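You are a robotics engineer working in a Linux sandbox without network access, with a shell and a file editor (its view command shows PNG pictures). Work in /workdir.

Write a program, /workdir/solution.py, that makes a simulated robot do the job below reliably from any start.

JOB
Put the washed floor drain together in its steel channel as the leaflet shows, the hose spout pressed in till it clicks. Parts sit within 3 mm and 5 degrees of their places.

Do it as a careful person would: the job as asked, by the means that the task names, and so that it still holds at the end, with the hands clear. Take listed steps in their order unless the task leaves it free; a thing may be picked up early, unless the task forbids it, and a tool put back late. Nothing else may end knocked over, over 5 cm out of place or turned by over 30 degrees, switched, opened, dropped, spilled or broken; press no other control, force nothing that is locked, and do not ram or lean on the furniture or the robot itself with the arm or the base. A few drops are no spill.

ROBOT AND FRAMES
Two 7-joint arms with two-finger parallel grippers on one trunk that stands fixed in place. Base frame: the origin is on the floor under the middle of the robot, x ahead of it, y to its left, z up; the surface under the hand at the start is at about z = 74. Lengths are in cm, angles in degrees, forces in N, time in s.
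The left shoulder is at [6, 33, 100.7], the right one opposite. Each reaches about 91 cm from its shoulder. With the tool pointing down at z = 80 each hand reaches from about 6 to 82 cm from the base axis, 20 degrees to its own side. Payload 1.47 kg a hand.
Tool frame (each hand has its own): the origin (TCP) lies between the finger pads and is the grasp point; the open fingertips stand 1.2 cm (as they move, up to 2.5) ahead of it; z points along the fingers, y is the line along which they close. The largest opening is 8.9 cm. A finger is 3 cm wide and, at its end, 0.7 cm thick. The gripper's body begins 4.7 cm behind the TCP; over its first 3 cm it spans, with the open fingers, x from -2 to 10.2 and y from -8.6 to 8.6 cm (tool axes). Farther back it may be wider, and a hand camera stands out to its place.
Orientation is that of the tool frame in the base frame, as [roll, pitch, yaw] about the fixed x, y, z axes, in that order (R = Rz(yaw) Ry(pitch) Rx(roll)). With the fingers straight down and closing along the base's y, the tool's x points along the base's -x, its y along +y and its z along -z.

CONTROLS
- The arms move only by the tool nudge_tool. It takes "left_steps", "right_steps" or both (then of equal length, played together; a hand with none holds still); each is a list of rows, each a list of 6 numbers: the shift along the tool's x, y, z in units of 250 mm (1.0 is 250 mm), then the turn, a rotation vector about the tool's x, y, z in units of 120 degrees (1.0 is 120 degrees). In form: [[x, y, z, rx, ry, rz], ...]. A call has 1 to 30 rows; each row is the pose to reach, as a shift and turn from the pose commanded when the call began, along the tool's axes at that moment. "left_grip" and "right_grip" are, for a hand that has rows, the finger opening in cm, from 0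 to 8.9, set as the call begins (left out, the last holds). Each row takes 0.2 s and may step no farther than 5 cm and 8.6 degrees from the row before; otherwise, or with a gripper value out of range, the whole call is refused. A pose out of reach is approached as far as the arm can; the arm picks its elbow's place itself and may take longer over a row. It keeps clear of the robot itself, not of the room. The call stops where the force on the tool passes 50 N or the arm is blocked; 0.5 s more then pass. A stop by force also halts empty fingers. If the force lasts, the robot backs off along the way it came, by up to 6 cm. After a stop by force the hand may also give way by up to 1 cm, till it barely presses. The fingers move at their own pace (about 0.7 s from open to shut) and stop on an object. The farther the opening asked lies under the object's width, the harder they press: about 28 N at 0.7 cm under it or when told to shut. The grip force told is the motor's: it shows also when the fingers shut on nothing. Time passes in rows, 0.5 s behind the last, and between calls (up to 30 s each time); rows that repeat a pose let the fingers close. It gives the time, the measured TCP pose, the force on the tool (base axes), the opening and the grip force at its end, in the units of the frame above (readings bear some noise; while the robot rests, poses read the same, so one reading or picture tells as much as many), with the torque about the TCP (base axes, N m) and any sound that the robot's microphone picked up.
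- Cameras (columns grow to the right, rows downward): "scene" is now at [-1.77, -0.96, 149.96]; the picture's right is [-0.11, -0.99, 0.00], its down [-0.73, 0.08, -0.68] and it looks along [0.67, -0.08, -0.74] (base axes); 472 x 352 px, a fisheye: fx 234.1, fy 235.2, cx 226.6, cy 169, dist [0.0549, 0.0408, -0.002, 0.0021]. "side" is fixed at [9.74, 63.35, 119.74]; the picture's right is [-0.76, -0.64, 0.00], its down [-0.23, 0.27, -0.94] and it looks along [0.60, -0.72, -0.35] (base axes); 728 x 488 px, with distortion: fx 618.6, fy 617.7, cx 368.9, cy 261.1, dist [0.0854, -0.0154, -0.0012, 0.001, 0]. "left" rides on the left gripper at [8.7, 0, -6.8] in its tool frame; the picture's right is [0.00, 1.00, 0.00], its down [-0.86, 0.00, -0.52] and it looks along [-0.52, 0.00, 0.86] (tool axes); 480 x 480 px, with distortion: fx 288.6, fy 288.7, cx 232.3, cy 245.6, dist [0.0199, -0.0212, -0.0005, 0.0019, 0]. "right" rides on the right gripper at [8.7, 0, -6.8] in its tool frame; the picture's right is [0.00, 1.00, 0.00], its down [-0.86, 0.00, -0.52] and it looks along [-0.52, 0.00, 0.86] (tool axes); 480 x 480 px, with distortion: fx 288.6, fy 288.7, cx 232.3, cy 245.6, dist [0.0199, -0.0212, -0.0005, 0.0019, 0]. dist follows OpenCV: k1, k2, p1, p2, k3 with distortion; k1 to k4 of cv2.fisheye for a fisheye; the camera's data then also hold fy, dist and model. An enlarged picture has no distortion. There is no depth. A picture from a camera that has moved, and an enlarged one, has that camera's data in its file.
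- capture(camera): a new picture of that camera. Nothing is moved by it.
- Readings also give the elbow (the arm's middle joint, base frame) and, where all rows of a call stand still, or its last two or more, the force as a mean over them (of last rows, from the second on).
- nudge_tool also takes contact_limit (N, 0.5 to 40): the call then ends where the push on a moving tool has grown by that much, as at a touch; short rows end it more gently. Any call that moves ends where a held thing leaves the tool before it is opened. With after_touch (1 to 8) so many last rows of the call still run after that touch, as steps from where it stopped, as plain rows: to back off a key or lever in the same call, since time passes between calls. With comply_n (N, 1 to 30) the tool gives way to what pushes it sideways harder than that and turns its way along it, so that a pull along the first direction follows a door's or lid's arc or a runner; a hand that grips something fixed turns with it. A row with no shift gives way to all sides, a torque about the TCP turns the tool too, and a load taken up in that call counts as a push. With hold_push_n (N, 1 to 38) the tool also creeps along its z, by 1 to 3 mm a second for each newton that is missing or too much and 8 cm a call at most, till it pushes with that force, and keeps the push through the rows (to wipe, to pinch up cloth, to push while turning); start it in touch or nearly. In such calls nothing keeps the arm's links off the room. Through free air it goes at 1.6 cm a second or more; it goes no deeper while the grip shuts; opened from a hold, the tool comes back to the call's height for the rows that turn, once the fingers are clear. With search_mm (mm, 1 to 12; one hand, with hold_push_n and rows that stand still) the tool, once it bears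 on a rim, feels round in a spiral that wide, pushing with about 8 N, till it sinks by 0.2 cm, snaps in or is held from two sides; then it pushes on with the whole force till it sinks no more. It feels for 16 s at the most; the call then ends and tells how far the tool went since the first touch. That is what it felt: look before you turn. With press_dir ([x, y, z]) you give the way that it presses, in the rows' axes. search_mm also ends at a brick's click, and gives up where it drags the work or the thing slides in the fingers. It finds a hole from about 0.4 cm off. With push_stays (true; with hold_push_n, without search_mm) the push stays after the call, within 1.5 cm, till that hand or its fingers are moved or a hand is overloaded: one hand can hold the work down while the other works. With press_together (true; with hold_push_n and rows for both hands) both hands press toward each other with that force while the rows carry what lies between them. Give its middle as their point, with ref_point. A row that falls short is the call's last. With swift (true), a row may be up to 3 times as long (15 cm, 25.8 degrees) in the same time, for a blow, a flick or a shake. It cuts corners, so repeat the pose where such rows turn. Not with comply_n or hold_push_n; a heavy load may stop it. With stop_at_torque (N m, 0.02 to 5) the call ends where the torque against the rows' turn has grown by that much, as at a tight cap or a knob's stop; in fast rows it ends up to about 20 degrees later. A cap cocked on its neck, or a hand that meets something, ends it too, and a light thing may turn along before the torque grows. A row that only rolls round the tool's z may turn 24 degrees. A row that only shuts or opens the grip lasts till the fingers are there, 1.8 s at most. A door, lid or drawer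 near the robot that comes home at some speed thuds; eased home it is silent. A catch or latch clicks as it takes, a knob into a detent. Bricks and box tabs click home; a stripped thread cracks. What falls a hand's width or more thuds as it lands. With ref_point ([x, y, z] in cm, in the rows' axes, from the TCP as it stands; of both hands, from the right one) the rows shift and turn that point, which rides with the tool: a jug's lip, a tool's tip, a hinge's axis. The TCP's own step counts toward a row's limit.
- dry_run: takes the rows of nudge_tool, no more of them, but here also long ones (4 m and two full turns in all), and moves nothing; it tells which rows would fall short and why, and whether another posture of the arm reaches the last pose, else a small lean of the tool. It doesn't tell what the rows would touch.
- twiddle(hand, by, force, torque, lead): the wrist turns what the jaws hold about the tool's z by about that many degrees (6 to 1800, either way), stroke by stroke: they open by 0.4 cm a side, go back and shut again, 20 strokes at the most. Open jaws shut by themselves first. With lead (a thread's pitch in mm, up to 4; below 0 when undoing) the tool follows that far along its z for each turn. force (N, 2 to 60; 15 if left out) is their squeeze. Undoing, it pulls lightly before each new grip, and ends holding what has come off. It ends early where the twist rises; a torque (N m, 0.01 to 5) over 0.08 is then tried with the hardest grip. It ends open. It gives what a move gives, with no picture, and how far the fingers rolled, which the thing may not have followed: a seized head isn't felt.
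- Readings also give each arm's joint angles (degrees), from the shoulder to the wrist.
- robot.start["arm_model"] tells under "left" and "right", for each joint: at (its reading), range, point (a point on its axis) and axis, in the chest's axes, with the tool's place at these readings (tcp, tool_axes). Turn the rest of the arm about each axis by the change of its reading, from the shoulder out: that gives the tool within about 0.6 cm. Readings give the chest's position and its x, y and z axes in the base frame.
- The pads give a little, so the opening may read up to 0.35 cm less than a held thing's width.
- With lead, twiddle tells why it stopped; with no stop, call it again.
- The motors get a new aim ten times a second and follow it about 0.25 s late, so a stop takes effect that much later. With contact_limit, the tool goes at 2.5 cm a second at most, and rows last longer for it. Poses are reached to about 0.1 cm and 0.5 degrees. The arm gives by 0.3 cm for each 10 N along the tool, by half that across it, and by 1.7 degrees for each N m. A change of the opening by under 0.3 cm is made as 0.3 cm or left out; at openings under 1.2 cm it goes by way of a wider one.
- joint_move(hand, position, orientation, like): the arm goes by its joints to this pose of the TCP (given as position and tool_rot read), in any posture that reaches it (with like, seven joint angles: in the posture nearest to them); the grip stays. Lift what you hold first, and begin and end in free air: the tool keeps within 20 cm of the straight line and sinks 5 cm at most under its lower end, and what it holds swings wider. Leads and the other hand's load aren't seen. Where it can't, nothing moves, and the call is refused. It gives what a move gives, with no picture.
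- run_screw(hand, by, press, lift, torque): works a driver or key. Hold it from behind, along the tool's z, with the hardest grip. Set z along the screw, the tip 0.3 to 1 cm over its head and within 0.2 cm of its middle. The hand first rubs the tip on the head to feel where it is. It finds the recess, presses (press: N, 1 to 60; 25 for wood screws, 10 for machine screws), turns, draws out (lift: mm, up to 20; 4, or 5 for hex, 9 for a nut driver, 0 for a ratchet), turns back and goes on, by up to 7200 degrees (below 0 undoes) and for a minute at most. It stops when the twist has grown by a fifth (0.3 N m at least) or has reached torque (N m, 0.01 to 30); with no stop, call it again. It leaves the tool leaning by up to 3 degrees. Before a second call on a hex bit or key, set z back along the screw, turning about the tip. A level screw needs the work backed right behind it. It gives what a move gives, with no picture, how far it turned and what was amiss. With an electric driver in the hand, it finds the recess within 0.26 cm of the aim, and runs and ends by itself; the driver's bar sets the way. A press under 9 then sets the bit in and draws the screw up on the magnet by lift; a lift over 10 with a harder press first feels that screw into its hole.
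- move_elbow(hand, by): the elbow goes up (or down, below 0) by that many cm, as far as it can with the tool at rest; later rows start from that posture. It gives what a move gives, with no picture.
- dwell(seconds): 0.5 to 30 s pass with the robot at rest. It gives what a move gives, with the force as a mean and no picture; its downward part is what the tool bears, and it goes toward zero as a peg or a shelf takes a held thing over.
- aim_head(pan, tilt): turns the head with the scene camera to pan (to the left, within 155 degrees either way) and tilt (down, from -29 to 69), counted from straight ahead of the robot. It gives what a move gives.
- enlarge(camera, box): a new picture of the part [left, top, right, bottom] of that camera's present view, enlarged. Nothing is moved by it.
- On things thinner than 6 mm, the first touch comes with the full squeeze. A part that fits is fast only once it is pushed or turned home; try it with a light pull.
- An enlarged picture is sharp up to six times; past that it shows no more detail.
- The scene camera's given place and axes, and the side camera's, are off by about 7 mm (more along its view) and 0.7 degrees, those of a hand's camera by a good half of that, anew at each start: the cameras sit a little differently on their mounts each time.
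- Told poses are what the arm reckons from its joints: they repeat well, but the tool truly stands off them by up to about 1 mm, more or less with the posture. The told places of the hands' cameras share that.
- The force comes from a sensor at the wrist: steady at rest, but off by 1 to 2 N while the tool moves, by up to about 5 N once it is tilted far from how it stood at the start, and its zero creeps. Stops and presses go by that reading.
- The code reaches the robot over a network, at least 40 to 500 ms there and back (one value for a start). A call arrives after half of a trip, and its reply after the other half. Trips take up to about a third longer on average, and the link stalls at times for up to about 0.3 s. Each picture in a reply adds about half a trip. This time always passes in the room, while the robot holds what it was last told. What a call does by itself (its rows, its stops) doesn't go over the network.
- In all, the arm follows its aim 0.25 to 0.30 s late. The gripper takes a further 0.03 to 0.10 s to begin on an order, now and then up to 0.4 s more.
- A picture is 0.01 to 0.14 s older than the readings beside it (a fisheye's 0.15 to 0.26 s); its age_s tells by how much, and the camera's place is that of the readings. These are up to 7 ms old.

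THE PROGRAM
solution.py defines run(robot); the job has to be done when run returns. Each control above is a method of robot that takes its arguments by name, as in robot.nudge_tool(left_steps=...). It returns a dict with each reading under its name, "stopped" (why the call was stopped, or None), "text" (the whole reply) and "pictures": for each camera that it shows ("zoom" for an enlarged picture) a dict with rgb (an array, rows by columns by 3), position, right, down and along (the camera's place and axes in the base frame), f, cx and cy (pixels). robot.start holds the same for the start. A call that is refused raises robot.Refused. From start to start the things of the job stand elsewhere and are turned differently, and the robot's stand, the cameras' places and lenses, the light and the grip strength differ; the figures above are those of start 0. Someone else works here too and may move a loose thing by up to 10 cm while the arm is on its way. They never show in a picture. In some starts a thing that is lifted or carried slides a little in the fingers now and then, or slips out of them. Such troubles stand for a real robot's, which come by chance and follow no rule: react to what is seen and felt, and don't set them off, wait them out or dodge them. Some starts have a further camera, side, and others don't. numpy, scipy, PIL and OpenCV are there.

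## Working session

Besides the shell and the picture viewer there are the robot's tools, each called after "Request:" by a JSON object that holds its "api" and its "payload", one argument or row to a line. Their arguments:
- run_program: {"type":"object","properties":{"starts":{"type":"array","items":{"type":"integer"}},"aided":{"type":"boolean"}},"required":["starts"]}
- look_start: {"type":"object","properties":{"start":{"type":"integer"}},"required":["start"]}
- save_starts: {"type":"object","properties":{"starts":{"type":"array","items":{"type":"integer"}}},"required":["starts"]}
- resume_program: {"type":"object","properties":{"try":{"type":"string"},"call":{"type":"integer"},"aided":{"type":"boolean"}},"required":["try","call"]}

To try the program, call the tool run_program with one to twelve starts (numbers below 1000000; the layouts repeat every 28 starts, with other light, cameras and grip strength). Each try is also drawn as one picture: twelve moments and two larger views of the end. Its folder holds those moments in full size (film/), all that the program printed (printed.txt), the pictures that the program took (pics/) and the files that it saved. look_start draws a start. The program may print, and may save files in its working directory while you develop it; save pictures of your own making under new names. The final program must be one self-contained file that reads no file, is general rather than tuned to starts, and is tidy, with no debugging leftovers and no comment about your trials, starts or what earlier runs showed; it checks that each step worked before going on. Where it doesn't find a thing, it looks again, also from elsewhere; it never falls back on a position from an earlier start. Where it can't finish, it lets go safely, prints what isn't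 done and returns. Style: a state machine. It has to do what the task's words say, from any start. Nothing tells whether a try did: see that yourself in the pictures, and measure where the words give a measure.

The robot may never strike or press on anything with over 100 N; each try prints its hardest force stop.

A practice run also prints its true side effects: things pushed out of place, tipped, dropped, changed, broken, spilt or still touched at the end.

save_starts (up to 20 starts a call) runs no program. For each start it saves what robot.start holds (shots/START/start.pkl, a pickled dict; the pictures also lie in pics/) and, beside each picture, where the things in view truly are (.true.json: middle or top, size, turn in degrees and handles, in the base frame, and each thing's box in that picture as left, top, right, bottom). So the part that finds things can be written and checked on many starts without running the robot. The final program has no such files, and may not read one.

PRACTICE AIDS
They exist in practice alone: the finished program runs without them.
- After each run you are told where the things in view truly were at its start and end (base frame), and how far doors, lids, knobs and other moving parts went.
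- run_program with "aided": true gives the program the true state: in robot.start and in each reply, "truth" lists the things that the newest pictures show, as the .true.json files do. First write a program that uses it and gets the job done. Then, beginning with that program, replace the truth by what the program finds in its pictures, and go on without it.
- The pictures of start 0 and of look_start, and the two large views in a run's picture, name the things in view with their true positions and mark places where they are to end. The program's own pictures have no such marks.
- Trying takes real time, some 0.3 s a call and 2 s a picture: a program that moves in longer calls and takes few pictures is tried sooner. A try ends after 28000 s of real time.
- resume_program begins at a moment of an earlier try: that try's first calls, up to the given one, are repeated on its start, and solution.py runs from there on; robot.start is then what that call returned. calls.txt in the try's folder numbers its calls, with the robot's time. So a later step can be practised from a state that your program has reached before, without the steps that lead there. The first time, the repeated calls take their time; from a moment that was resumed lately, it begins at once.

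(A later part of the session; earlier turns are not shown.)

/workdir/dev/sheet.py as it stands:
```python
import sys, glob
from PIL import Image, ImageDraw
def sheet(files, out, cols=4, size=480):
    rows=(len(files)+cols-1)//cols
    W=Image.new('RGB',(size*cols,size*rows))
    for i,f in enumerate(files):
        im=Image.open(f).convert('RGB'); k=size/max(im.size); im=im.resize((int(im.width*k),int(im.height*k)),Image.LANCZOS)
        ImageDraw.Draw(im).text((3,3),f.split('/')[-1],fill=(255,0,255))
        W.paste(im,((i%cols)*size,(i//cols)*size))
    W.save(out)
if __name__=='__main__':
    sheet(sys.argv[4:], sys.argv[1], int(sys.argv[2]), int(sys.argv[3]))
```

```bash
cd /workdir && awk '/^PLAN seal/{f=1} f' runs/021_start6/log.txt | cut -c1-135 | head -60; echo ......; grep -E "^[A-Z]" runs/021_start6/log.txt | awk '{printf "%s ", $1}' | cut -c1-600; echo; grep -E "DROP|TROUBLE|^PLAN|  -> " runs/021_start7/log.txt | cut -c1-110 | tail -48
```

```text
PLAN seal real 176 call 68
  -> PICK right cost 0.69 grip [-0.25  2.18  3.68] lean 8 w 1.4
PICK seal real 180 call 68
  c69 nudge l n13 t194 [ 30.02  50.02 107.94] F [ 0.4 -0.4 -0.2] w 8.88 0.1 q [-42 -46  -1 140  10  76 -44] 
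  c70 nudge r n12 t197 [ 55.98 -27.83 109.68] F [ 0.6 -0.4  0.7] w 3.23 0.1 q [ -6  -4  10 103   3  71 -32] 
  c71 nudge r n12 t200 [ 57.8    5.16 100.9 ] F [ 0.  -0.2  0.2] w 3.23 0.0 q [ 19  29  23  76 -10  69 -20] 
  c72 nudge r n11 t203 [44.56 26.69 90.57] F [ 0.1 -0.4  0.3] w 3.23 0.1 q [ 43  51  25  58 -18  68 -17] 
    v16 0.65  | hannel e[ 0.03 -0.04  0.02] tilt 0/0 | seal e[ 0.11 -0.13 -0.06] tilt 0/0
  c74 nudge r n20 L6 t208 [44.59 26.8  80.71] F [ 0.  -0.2  0.5] w 3.23 0.0 q [ 41  57  26  64 -21  56 -15] 
    v17 0.59  | hannel e[ 0.03 -0.04  0.02] tilt 0/0 | seal e[ 0.09 -0.11 -0.06] tilt 0/0
  c76 nudge r n11 L6 t211 [44.61 26.84 77.62] F [ 0.1 -0.2  0.5] w 3.23 0.2 q [ 42  59  25  64 -22  53 -14] 
    v18 0.57  | hannel e[ 0.03 -0.04  0.02] tilt 0/0 | seal e[ 0.08 -0.13 -0.06] tilt 0/0
  c78 nudge r n2 t212 [44.62 26.77 77.64] F [ 0.2 -0.2  0.5] w 3.23 0.0 q [ 42  59  25  65 -22  53 -15] 
  c79 nudge r n4 t214 [44.62 26.77 77.63] F [ 0.1 -0.1  0.7] w 1.39 28.0 q [ 42  59  25  65 -22  53 -15] 
  c80 nudge r n6 L12 t216 [44.65 26.76 79.63] F [ 0.1 -0.1  0. ] w 1.39 28.1 q [ 41  58  25  65 -22  55 -15] 
  c81 nudge r n7 t217 [44.6  26.77 90.46] F [0.  0.  0.2] w 1.39 27.6 q [ 42  51  27  57 -19  68 -17] 
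INSPECT seal real 202 call 81
  -> SEAT right cost 0.31 grip [0.85 1.97 3.67] lean 8 w 1.4
    v19 0.56  | hannel e[ 0.03 -0.04  0.02] tilt 0/0 | seal e[ 0.06 -0.06 -0.11] tilt 1/1
SEAT seal real 203 call 82
  c83 nudge r n1 t220 [44.42 24.79 90.95] F [-0.1  0.1 -0.2] w 1.39 27.7 q [ 40  47  28  63 -19  67 -20] 
  DROP seal [  3.62 -12.8   14.5 ]
  c84 nudge r n4 t221 [44.46 24.8  91.07] F [ 0.1 -0.2  0.3] w 3.4 0.0 q [ 40  47  28  63 -19  67 -20]  heard: thud
  c85 nudge r n4 t223 [44.46 24.8  91.07] F [-0.1 -0.3  0.3] w 0.43 0.1 q [ 40  47  28  63 -19  67 -20] 
  TROUBLE the seal has slipped out of the fingers
RECOVER seal real 208 call 85
  c86 nudge r n10 t227 [ 44.24  16.92 103.57] F [0.1 0.  0.3] w 0.43 0.1 q [ 32  38  36  58 -22  90 -73] 
    v20 0.56 0.56 J2.07 J2.07 0.56  | hannel e[ 0.03 -0.03  0.03] tilt 0/0
  c88 nudge r n10 t232 [ 47.91  13.54 102.54] F [ 0.  -0.2  0.4] w 0.43 0.0 q [ 34  36  25  59 -15  88 -17] 
  c89 nudge r n10 t234 [ 51.64   9.66 102.64] F [-0.2  0.   0.9] w 0.43 0.2 q [35 35 14 60 -8 88 38] 
  c90 nudge r n10 t237 [ 54.81   6.26 103.56] F [ 0.  -0.1  0.5] w 0.43 0.0 q [36 33  4 60 -3 87 85] 
    v21 0.57 0.57 0.57 J1.99 J1.99 J1.99 0.57 0.56  | hannel e[ 0.03 -0.04  0.  ] tilt 0/0
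FIND seal real 222 call 91
SEARCH seal real 222 call 91
  c92 nudge r n13 t243 [ 53.2  -31.01 112.3 ] F [ 0.  -0.1  0.8] w 0.43 0.3 q [ 8 -5 -6 98  3 82 24] 
  c93 nudge r n12 t246 [ 30.07 -50.05 108.09] F [ 0.5 -0.3  0.4] w 0.43 0.1 q [ -7 -52 -22 140 -12  76 -22] 
  c94 move_ r n0 t247 [ 30.1  -50.03 108.08] F [ 0.4 -0.2  0.3] w 0.43 0.0 q [-24 -48 -12 140  -1  75 -33] 
  c95 nudge l n8 t249 [47.44 37.29 97.96] F [0.4 0.  0. ] w 8.88 0.1 q [-33 -14  24 130  10  61 -13] 
  c96 nudge l n7 t252 [51.55 24.7  89.84] F [0. 0. 0.] w 8.88 0.1 q [-25   4  36 125  -3  51  12] 
    v22 0.21 0.23 0.46 0.20 0.21 0.46 0.29 J1.69 J1.58 J2.37 J1.72 J1.71 J2.37 J1.11  | hannel e[ 0.03 -0.04  0.  ] tilt 0/0 | seal e[ 
FIND seal real 233 call 97
  c98 nudge l n6 t256 [38.54 27.95 90.32] F [-0.1 -0.4 -0.4] w 8.88 0.0 q [-30 -14  34 138  13  68  11] 
    v23 0.26 0.25 0.56 0.25 0.20 0.58 J1.96 J1.95 J2.56 J1.98 J1.86 J2.56  | hannel e[ 0.03 -0.04  0.  ] tilt 0/0 | seal e[ 0.06 -0.08 
  c100 nudge l n10 t261 [38.05 28.8  90.35] F [-0.1  0.2  0.1] w 8.88 0.0 q [-19 -20  30 144   1  62 -40] 
  c101 move_ l n0 t262 [38.04 28.8  90.38] F [-0.1  0.  -0.1] w 8.88 0.1 q [-19 -20  30 144   1  62 -40] 
  c102 nudge l n9 t264 [38.44 27.75 90.29] F [0.  0.2 0.1] w 8.88 0.0 q [-12 -22  29 148  -5  56 -72] 
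  c103 move_ l n0 t266 [38.42 27.77 90.29] F [-0.2  0.4 -0.1] w 8.88 0.2 q [ 10 -20   7 148 -14  57 -65] 
    v24 0.60 0.60 0.20 0.21 J2.55 J2.56 J1.78 J1.77  | hannel e[ 0.03 -0.04  0.  ] tilt 0/0 | seal e[ 0.03 -0.08 -0.05] tilt 180/180
PLAN seal real 246 call 104
  -> PICK left cost 6.53 grip [-1.02  1.93 -1.36] lean 150 w 0.9
PICK seal real 262 call 104
  c105 nudge l n12 t285 [40.12 29.14 90.54] F [-0.3  0.  -0.6] w 2.67 0.1 q [  4   4   8 123  -8  83 -13] 
    v25 0.61  | hannel e[ 0.03 -0.04  0.  ] tilt 0/0 | seal e[ 0.03 -0.08 -0.06] tilt 180/180
  c107 nudge l n20 L6 t290 [40.11 29.16 80.67] F [-0.3  0.1 -0.2] w 2.67 0.0 q [  4  14   7 128 -10  68 -10] 
    v26 0.54  | hannel e[ 0.03 -0.04  0.  ] tilt 0/0 | seal e[ 0.04 -0.07 -0.06] tilt 180/180
  c109 nudge l n10 L6 t293 [40.14 29.18 77.75] F [-0.4 -0.1 -0.4] w 2.67 0.1 q [  5  18   7 128 -12  64  -8] 
    v27 0.53  | hannel e[ 0.03 -0.04  0.  ] tilt 0/0 | seal e[ 0.02 -0.09 -0.06] tilt 180/180
  c111 nudge l n2 t294 [40.13 29.08 77.73] F [-0.3  0.3 -0.3] w 2.67 0.0 q [  5  18   7 129 -12  63  -9] 
  c112 nudge l n4 t296 [40.14 29.08 77.75] F [-0.1  0.5  0.3] w 1.06 28.2 q [  5  18   7 129 -12  63  -9] 
  c113 nudge l n6 L12 t298 [40.14 29.13 79.68] F [-0.2  0.1 -0.6] w 1.06 27.9 q [  4  15   7 128 -11  66  -9] 
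......
PREPARE SURVEY SURVEY CALIBRATE TAKE_STOCK NEXT_PART FIND PLAN PICK INSPECT SEAT RECOVER FIND SEARCH FIND PLAN PICK INSPECT HAND_OVER INSPECT SEAT INSPECT SEAT INSPECT SEAT INSPECT PUT_DOWN INSPECT SEAT INSPECT SEAT INSPECT PUT_DOWN INSPECT SEAT INSPECT PUT_DOWN INSPECT SEAT INSPECT PUT_DOWN INSPECT PUT_DOWN INSPECT PUT_DOWN INSPECT PUT_DOWN INSPECT PUT_DOWN INSPECT PUT_DOWN INSPECT PUT_DOWN INSPECT PUT_DOWN INSPECT PUT_DOWN INSPECT PUT_DOWN INSPECT PUT_DOWN INSPECT PUT_DOWN INSPECT PUT_DOWN INSPECT PUT_DOWN INSPECT PUT_DOWN INSPECT PUT_DOWN INSPECT PUT_DOWN INSPECT PUT_DOWN INSPECT PUT_DOWN I

PLAN hair basket real 505 call 229
  -> PICK left cost 0.88 grip [0.   0.   2.55] lean 0 w 5.4
  -> SEAT left cost 0.54 grip [ 0.02 -0.    2.61] lean 0 w 5.4
  DROP hair basket [ 0.01 -0.04  9.62]
PLAN hair comb real 656 call 274
  -> PICK left cost 0.76 grip [-0.   -0.21  3.18] lean 8 w 1.4
  -> SEAT left cost 0.28 grip [-0.01  0.35  3.22] lean 9 w 1.4
PLAN hair comb real 727 call 317
  -> PICK left cost 0.20 grip [-0.   0.   3.2] lean 0 w 1.4
  -> SEAT left cost 0.54 grip [-0.09 -0.05  3.34] lean 0 w 1.4
  DROP hair comb [-0.41  6.83 15.48]
  TROUBLE the hair comb has slipped out of the fingers
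PLAN hair comb real 783 call 351
  -> PICK right cost 5.23 grip [ 2.25 -5.1   1.03] lean 90 w 2.05
  -> HAND_OVER right cost 3.62 grip [ 0.  -0.   3.2] lean 0 w 1.4
  -> SEAT left cost 0.52 grip [ 0.09 -0.13  3.35] lean 1 w 1.4
  -> SEAT left cost 0.10 grip [ 0.04 -0.42  3.24] lean 7 w 1.4
PLAN grate real 948 call 431
  -> PICK right cost 1.46 grip [-0.   -0.8   3.38] lean 22 w 4
  -> SEAT right cost 0.48 grip [-0.08  0.8   3.26] lean 22 w 4
  DROP grate [-31.   -21.1   14.14]
  TROUBLE the grate has slipped out of the fingers
PLAN grate real 1027 call 470
  -> PICK right cost 1.43 grip [-0.   -0.5   3.27] lean 15 w 4
  -> SEAT right cost 0.41 grip [-0.11  0.6   3.21] lean 15 w 4
PLAN hose spout real 1130 call 516
  -> PICK right cost 5.30 grip [ 1.66  0.   -1.18] lean 105 w 2.9
  TROUBLE the hose spout has slipped out of the fingers
PLAN hose spout real 1182 call 540
  -> PICK left cost 5.26 grip [ 1.66  0.   -1.18] lean 105 w 2.9
  -> HAND_OVER left cost 4.03 grip [-0.   -0.    3.72] lean 0 w 4.2
  TROUBLE the hose spout has slipped out of the fingers
PLAN hose spout real 1277 call 576
  -> PICK left cost 5.32 grip [ 1.66  0.   -1.18] lean 105 w 2.9
  -> HAND_OVER left cost 4.07 grip [-0.    0.    3.72] lean 0 w 4.2
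  DROP hose spout [-8.95 22.11 21.34]
  TROUBLE the hose spout has slipped out of the fingers
PLAN hose spout real 1414 call 628
  -> PICK left cost 5.25 grip [ 1.66  0.   -1.18] lean 105 w 2.9
  TROUBLE the hose spout has slipped out of the fingers
PLAN hose spout real 1557 call 694
  -> PICK left cost 5.73 grip [-1.66  0.   -1.18] lean 105 w 2.9
  -> HAND_OVER left cost 4.41 grip [-0.   -0.    3.72] lean 0 w 4.2
  TROUBLE the hose spout has slipped out of the fingers
PLAN hose spout real 1684 call 746
  -> PICK left cost 5.81 grip [-1.66  0.   -1.18] lean 105 w 2.9
  -> HAND_OVER left cost 4.42 grip [-0.   -0.    3.72] lean 0 w 4.2
  -> SEAT right cost 0.45 grip [-0.06  0.11  3.74] lean 0 w 4.2
```

```bash
cd /workdir && awk '/^HAND_OVER seal/{f=1} f' runs/021_start6/log.txt | sed 's/| hannel e[^|]*//; s/ q \[[^]]*\]//' | cut -c1-150 | head -82
```

```text
HAND_OVER seal real 288 call 115
  c116 nudge l n10 t306 [45.69 14.46 93.53] F [ 0.1 -0.4 -0.5] w 1.06 28.6 
  c117 nudge l n10 t308 [ 53.55   5.31 101.3 ] F [ 0.5 -0.3 -0.7] w 1.06 28.1 
  c118 nudge r n12 t311 [ 43.89 -24.02 102.74] F [-0.6 -0.4  0.5] w 3.23 0.1 
  c119 nudge r n11 t314 [ 50.56  -7.07 100.98] F [-1.1  0.2  0.9] w 3.23 0.1 
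    v29 0.51  | seal e[ 0.02 -0.07 -0.04] tilt 105/105
    v30   | seal e[ 0.02 -0.07 -0.04] tilt 105/105
  c122 nudge r n14 L5 t320 [ 50.12  -2.99 100.88] F [-1.  -0.1  0.7] w 3.23 0.1 
    v31 0.51  | seal e[ 0.02 -0.08 -0.06] tilt 105/105
    v32   | seal e[ 0.02 -0.08 -0.06] tilt 105/105
  c125 nudge r n11 L5 t324 [ 49.92   0.03 100.84] F [-0.8 -0.2  0.7] w 3.23 0.1 
  c126 nudge r n4 t326 [ 49.92   0.03 100.84] F [-0.8 -0.4  0.8] w 1.45 23.9 
  c127 nudge l n4 t328 [ 53.54   5.33 101.31] F [ 0.6 -0.6 -0.4] w 2.71 0.1 
  c128 nudge l n5 t330 [ 54.5   10.72 105.6 ] F [ 0.7 -0.7 -0.4] w 2.71 0.1 
  c129 nudge l n9 t332 [ 46.04  35.63 108.  ] F [ 0.6 -0.7 -0.1] w 2.71 0.1 
  c130 nudge l n9 t334 [ 30.04  49.95 108.04] F [ 0.5 -0.2  0. ] w 2.71 0.1 
INSPECT seal real 327 call 130
  -> SEAT right cost 1.16 grip [ 2.17 -0.48  3.66] lean 16 w 1.4
    v33 0.60  | seal e[-0.04 -0.05  0.01] tilt 105/105
SEAT seal real 329 call 131
  c132 nudge r n12 t339 [38.41  4.47 94.98] F [-1.3  0.4  0.4] w 1.45 23.6 
  c133 nudge r n12 t342 [40.04  4.09 94.53] F [-1.   0.4  0.5] w 1.45 24.1 
  c134 nudge r n12 t345 [47.15 10.66 90.45] F [ 0.6 -0.3  0.7] w 1.45 23.7 
    v34 0.57 0.59  | seal e[ 0.03 -0.11 -0.07] tilt 0/0
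    v35   | seal e[ 0.03 -0.11 -0.07] tilt 0/0
  c137 nudge r n18 L5 t350 [47.18 10.6  83.63] F [0.3 0.  0.8] w 1.45 24.0 
    v36 0.65  | seal e[ 0.   -0.06 -0.03] tilt 0/0
  c139 nudge r n8 L4.5 t354 [47.16 10.64 82.7 ] F [ 0.3 -0.2  1.1] w 1.39 23.7 row 8 (right hand): TOUCH; the commanded pose now lies on the row's lin
  c140 nudge r n4 t355 [47.07 10.66 82.74] F [-1.9 -1.3  2.4] w 2.21 0.1 
  c141 nudge r n3 t357 [47.2  10.66 85.7 ] F [0.3 0.  0.3] w 2.24 0.0 
    v37 0.19 0.61  | seal e[ 0.06 -0.05 -0.03] tilt 2/2
  c143 nudge r n4 t358 [47.21 10.66 85.68] F [0.4 0.  0.4] w 1.45 24.7 
  c144 nudge r n5 t360 [47.14 10.65 91.81] F [0.3 0.1 0.5] w 1.45 24.5 
INSPECT seal real 356 call 144
  -> SEAT right cost 0.71 grip [ 2.28 -0.47  3.78] lean 16 w 1.4
    v38 0.52  | seal e[ 0.01 -0.   -0.06] tilt 2/2
SEAT seal real 358 call 145
  c146 nudge r n2 t362 [47.07 10.5  90.65] F [ 0.7 -0.2  0.5] w 1.45 24.4 
    v39 0.56 0.58  | seal e[ 0.06 -0.04 -0.03] tilt 0/1
    v40   | seal e[ 0.06 -0.04 -0.03] tilt 0/1
  c149 nudge r n18 L5 t368 [47.09 10.58 83.61] F [0.  0.  0.4] w 1.45 24.2 
    v41 0.63  | seal e[ 0.04 -0.09 -0.04] tilt 0/0
  c151 nudge r n2 t370 [47.16 10.48 83.5 ] F [ 0.3 -0.4  0.5] w 1.45 24.0 
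  c152 nudge r n8 L4.5 t373 [47.13 10.63 82.69] F [ 0.7 -0.2  0.9] w 1.45 23.9 row 8 (right hand): TOUCH; the commanded pose now lies on the row's lin
  c153 nudge r n4 t374 [47.05 10.57 82.76] F [-2.1 -0.6  2.1] w 2.21 0.2 
  c154 nudge r n3 t376 [47.12 10.58 85.71] F [ 0.6 -0.2  0.2] w 2.24 0.1 
    v42 0.16 0.60  | seal e[-0.01 -0.05 -0.08] tilt 2/2
  c156 nudge r n4 t377 [47.12 10.57 85.69] F [ 0.6 -0.2  0.3] w 1.45 24.2 
  c157 nudge r n5 t379 [47.06 10.55 91.86] F [ 0.3 -0.2  0.7] w 1.45 24.0 
INSPECT seal real 379 call 157
  -> SEAT right cost 0.53 grip [ 2.17 -0.48  3.77] lean 15 w 1.4
    v43 0.43 0.58  | seal e[-0.02 -0.07 -0.06] tilt 2/2
SEAT seal real 386 call 158
  c159 nudge r n2 t387 [47.13 10.59 90.51] F [0.6 0.1 0.2] w 1.45 23.6 
    v44 0.56 0.59  | seal e[-0.01 -0.04 -0.04] tilt 0/0
    v45   | seal e[-0.01 -0.04 -0.04] tilt 0/0
  c162 nudge r n18 L5 t393 [47.2  10.57 83.63] F [0.4 0.1 0.7] w 1.45 23.5 
    v46 0.62  | seal e[ 0.07 -0.1  -0.05] tilt 0/0
  c164 nudge r n2 t395 [47.19 10.57 83.66] F [0.6 0.1 0.7] w 1.45 24.0 
  c165 nudge r n9 L4.5 t397 [47.14 10.74 82.59] F [ 0.  -0.9  3.7] w 1.45 23.2 
  c166 nudge r n4 t399 [47.08 10.64 82.56] F [-1.4 -2.1  3.3] w 2.21 0.1 
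  c167 nudge r n3 t400 [47.09 10.68 85.43] F [0.5 0.  0.6] w 2.21 0.0 
    v47 0.16 0.62  | seal e[ 0.07 -0.05 -0.11] tilt 5/6
  c169 nudge r n4 t402 [47.12 10.66 85.44] F [0.4 0.1 0.7] w 1.49 25.5 
  c170 nudge r n5 t404 [47.05 10.68 91.61] F [0.3 0.1 0.5] w 1.49 24.8 
INSPECT seal real 411 call 170
  -> PUT_DOWN right cost 6.67 grip [ 2.36 -0.43  3.71] lean 15 w 1.4
    v48 0.59  | seal e[ 0.03  0.01 -0.13] tilt 5/6
PUT_DOWN seal real 414 call 171
  c172 nudge r n11 t409 [51.19  0.47 92.46] F [-0.1 -0.1  0.5] w 1.49 25.2 
  c173 nudge r n11 t412 [53.55 -9.56 93.59] F [-0.3 -0.4 -0.1] w 1.49 25.3 
  c174 nudge r n11 t415 [ 54.11 -17.04  90.41] F [-0.1 -0.4  0.6] w 1.49 24.9 
  c175 nudge r n24 L5 t420 [ 54.19 -17.09  78.82] F [ 0.1 -0.3  0.5] w 1.49 25.2 
  c176 nudge r n9 L4 t423 [ 54.21 -17.    77.64] F [-0.7 -0.1  3.6] w 1.45 25.2 
  c177 nudge r n4 t424 [ 54.2  -17.02  77.6 ] F [-0.5 -0.8  2.4] w 2.24 0.0 
  c178 nudge r n3 t426 [ 54.17 -17.01  80.49] F [-0.1 -0.1  0.4] w 2.24 0.0 
    v49 0.13 0.70  | seal e[-0.04 -0.02 -0.1 ] tilt 0/0
  c180 nudge r n4 t428 [ 54.18 -17.01  80.48] F [-0.1  0.   0.4] w 1.45 24.0 
  c181 nudge r n6 t429 [ 54.2  -16.98  90.31] F [ 0.1 -0.4  0.2] w 1.45 24.3 
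INSPECT seal real 436 call 181
  -> SEAT right cost 0.61 grip [ 2.33 -0.38  3.7 ] lean 15 w 1.4
    v50 0.68  | seal e[ 0.02 -0.1  -0.1 ] tilt 0/0
```

```bash
cd /workdir && awk '/^PLAN hose/{f=1} f' runs/021_start7/log.txt | sed 's/| hannel e[^|]*//; s/ q \[[^]]*\]//' | grep -B7 "TROUBLE" | cut -c1-150 | head -48
```

```text
    v151 0.61  |  spout e[ 0.09 -0.1  -0.01] tilt 104/104
  c521 nudge r n10 L6 t1200 [ 57.51 -30.35  78.38] F [0.1 0.3 0.5] w 4.76 0.1 
    v152 0.61  |  spout e[ 0.13 -0.09 -0.02] tilt 104/104
  c523 nudge r n2 t1201 [ 57.51 -30.37  78.4 ] F [0.1 0.1 0.5] w 4.76 0.1 
  c524 nudge r n4 t1203 [ 57.52 -30.36  78.4 ] F [0.1 0.3 0.7] w 2.92 26.5 
  c525 nudge r n6 L12 t1205 [ 57.5  -30.34  80.31] F [0.1 0.1 0.1] w 2.92 26.3 
  c526 nudge r n7 t1207 [ 57.53 -30.47  91.  ] F [ 0.3 -0.1  0.1] w 1.84 0.1 row 7 (right hand): the held thing left the tool; the commanded pose is n
  TROUBLE the hose spout has slipped out of the fingers
--
  c554 nudge l n6 L12 t1284 [ 47.49 -18.93  80.28] F [ 0.   0.6 -0.2] w 2.79 23.2 
  c555 nudge l n7 t1286 [ 47.43 -19.01  90.95] F [-0.2  0.2 -0.3] w 2.79 22.8 
INSPECT hose spout real 1228 call 555
  -> HAND_OVER left cost 4.03 grip [-0.   -0.    3.72] lean 0 w 4.2
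    v161 0.65  |  spout e[ 0.15  0.03 -0.12] tilt 103/103
HAND_OVER hose spout real 1231 call 556
  c557 nudge l n10 t1291 [ 46.65 -10.56  90.81] F [ 0.   0.8 -0.2] w 1.87 0.1 row 6 (left hand): the held thing left the tool; the commanded pose is n
  TROUBLE the hose spout has slipped out of the fingers
--
    v170 0.65  |  spout e[ 0.16 -0.06 -0.15] tilt 103/103
HAND_OVER hose spout real 1329 call 593
  c594 nudge l n12 t1391 [36.61 -3.77 91.92] F [ 0.1  0.5 -0.3] w 2.86 23.6 
  c595 nudge l n5 t1393 [42.29 -1.52 93.88] F [-0.4  0.6 -1.2] w 2.86 23.9 
  DROP hose spout [-8.95 22.11 21.34]
  c596 nudge l n4 t1395 [42.27 -1.53 93.87] F [-0.3  0.6 -0.5] w 4.83 0.1  heard: thud
  c597 nudge l n4 t1397 [42.27 -1.53 93.87] F [-0.4  0.8 -0.6] w 1.9 0.0 
  TROUBLE the hose spout has slipped out of the fingers
--
    v180 0.50  |  spout e[ 0.03 -0.03 -0.2 ] tilt 104/103
  c638 nudge l n10 L6 t1521 [ 28.54 -15.18  78.33] F [ 0.3 -0.1 -0.8] w 4.69 0.0 
    v181 0.59  |  spout e[ 0.01 -0.02 -0.2 ] tilt 104/103
  c640 nudge l n2 t1523 [ 28.52 -15.19  78.19] F [ 0.4 -0.3 -0.3] w 4.69 0.2 
  c641 nudge l n4 t1525 [ 28.5  -15.23  78.21] F [ 0.2 -0.5 -0.4] w 2.86 24.4 
  c642 nudge l n6 L12 t1527 [ 28.56 -15.23  80.23] F [ 0.6 -0.3 -1. ] w 2.86 24.1 
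  c643 nudge l n7 t1528 [ 28.55 -15.21  87.91] F [ 0.4 -0.4 -0.8] w 1.87 0.1 row 5 (left hand): the held thing left the tool; the commanded pose is no
  TROUBLE the hose spout has slipped out of the fingers
--
INSPECT hose spout real 1592 call 709
  -> HAND_OVER left cost 4.41 grip [-0.   -0.    3.72] lean 0 w 4.2
    v199 0.61  |  spout e[ 0.04  0.07 -0.12] tilt 103/103
HAND_OVER hose spout real 1595 call 710
  c711 nudge l n12 t1717 [37.48 -4.88 98.48] F [ 0.4 -0.1 -1.4] w 2.86 24.5 
  c712 nudge l n11 t1720 [ 40.09  11.01 113.96] F [-0.2 -0.3 -1.5] w 2.52 1.4 
  c713 nudge l n11 t1721 [ 40.5   10.87 113.74] F [-0.4 -0.5 -0.9] w 1.84 0.0 row 1 (left hand): the held thing left the tool; the commanded pose is n
  TROUBLE the hose spout has slipped out of the fingers
```

```bash
cd /workdir; python dev/sheet.py /workdir/pics/s.png 3 420 runs/018_start4/v129.jpg runs/018_start4/v130.jpg runs/018_start4/v131.jpg runs/018_start4/v132.jpg runs/021_start6/v029.jpg runs/021_start6/v030.jpg
```

```text
(no output)
```

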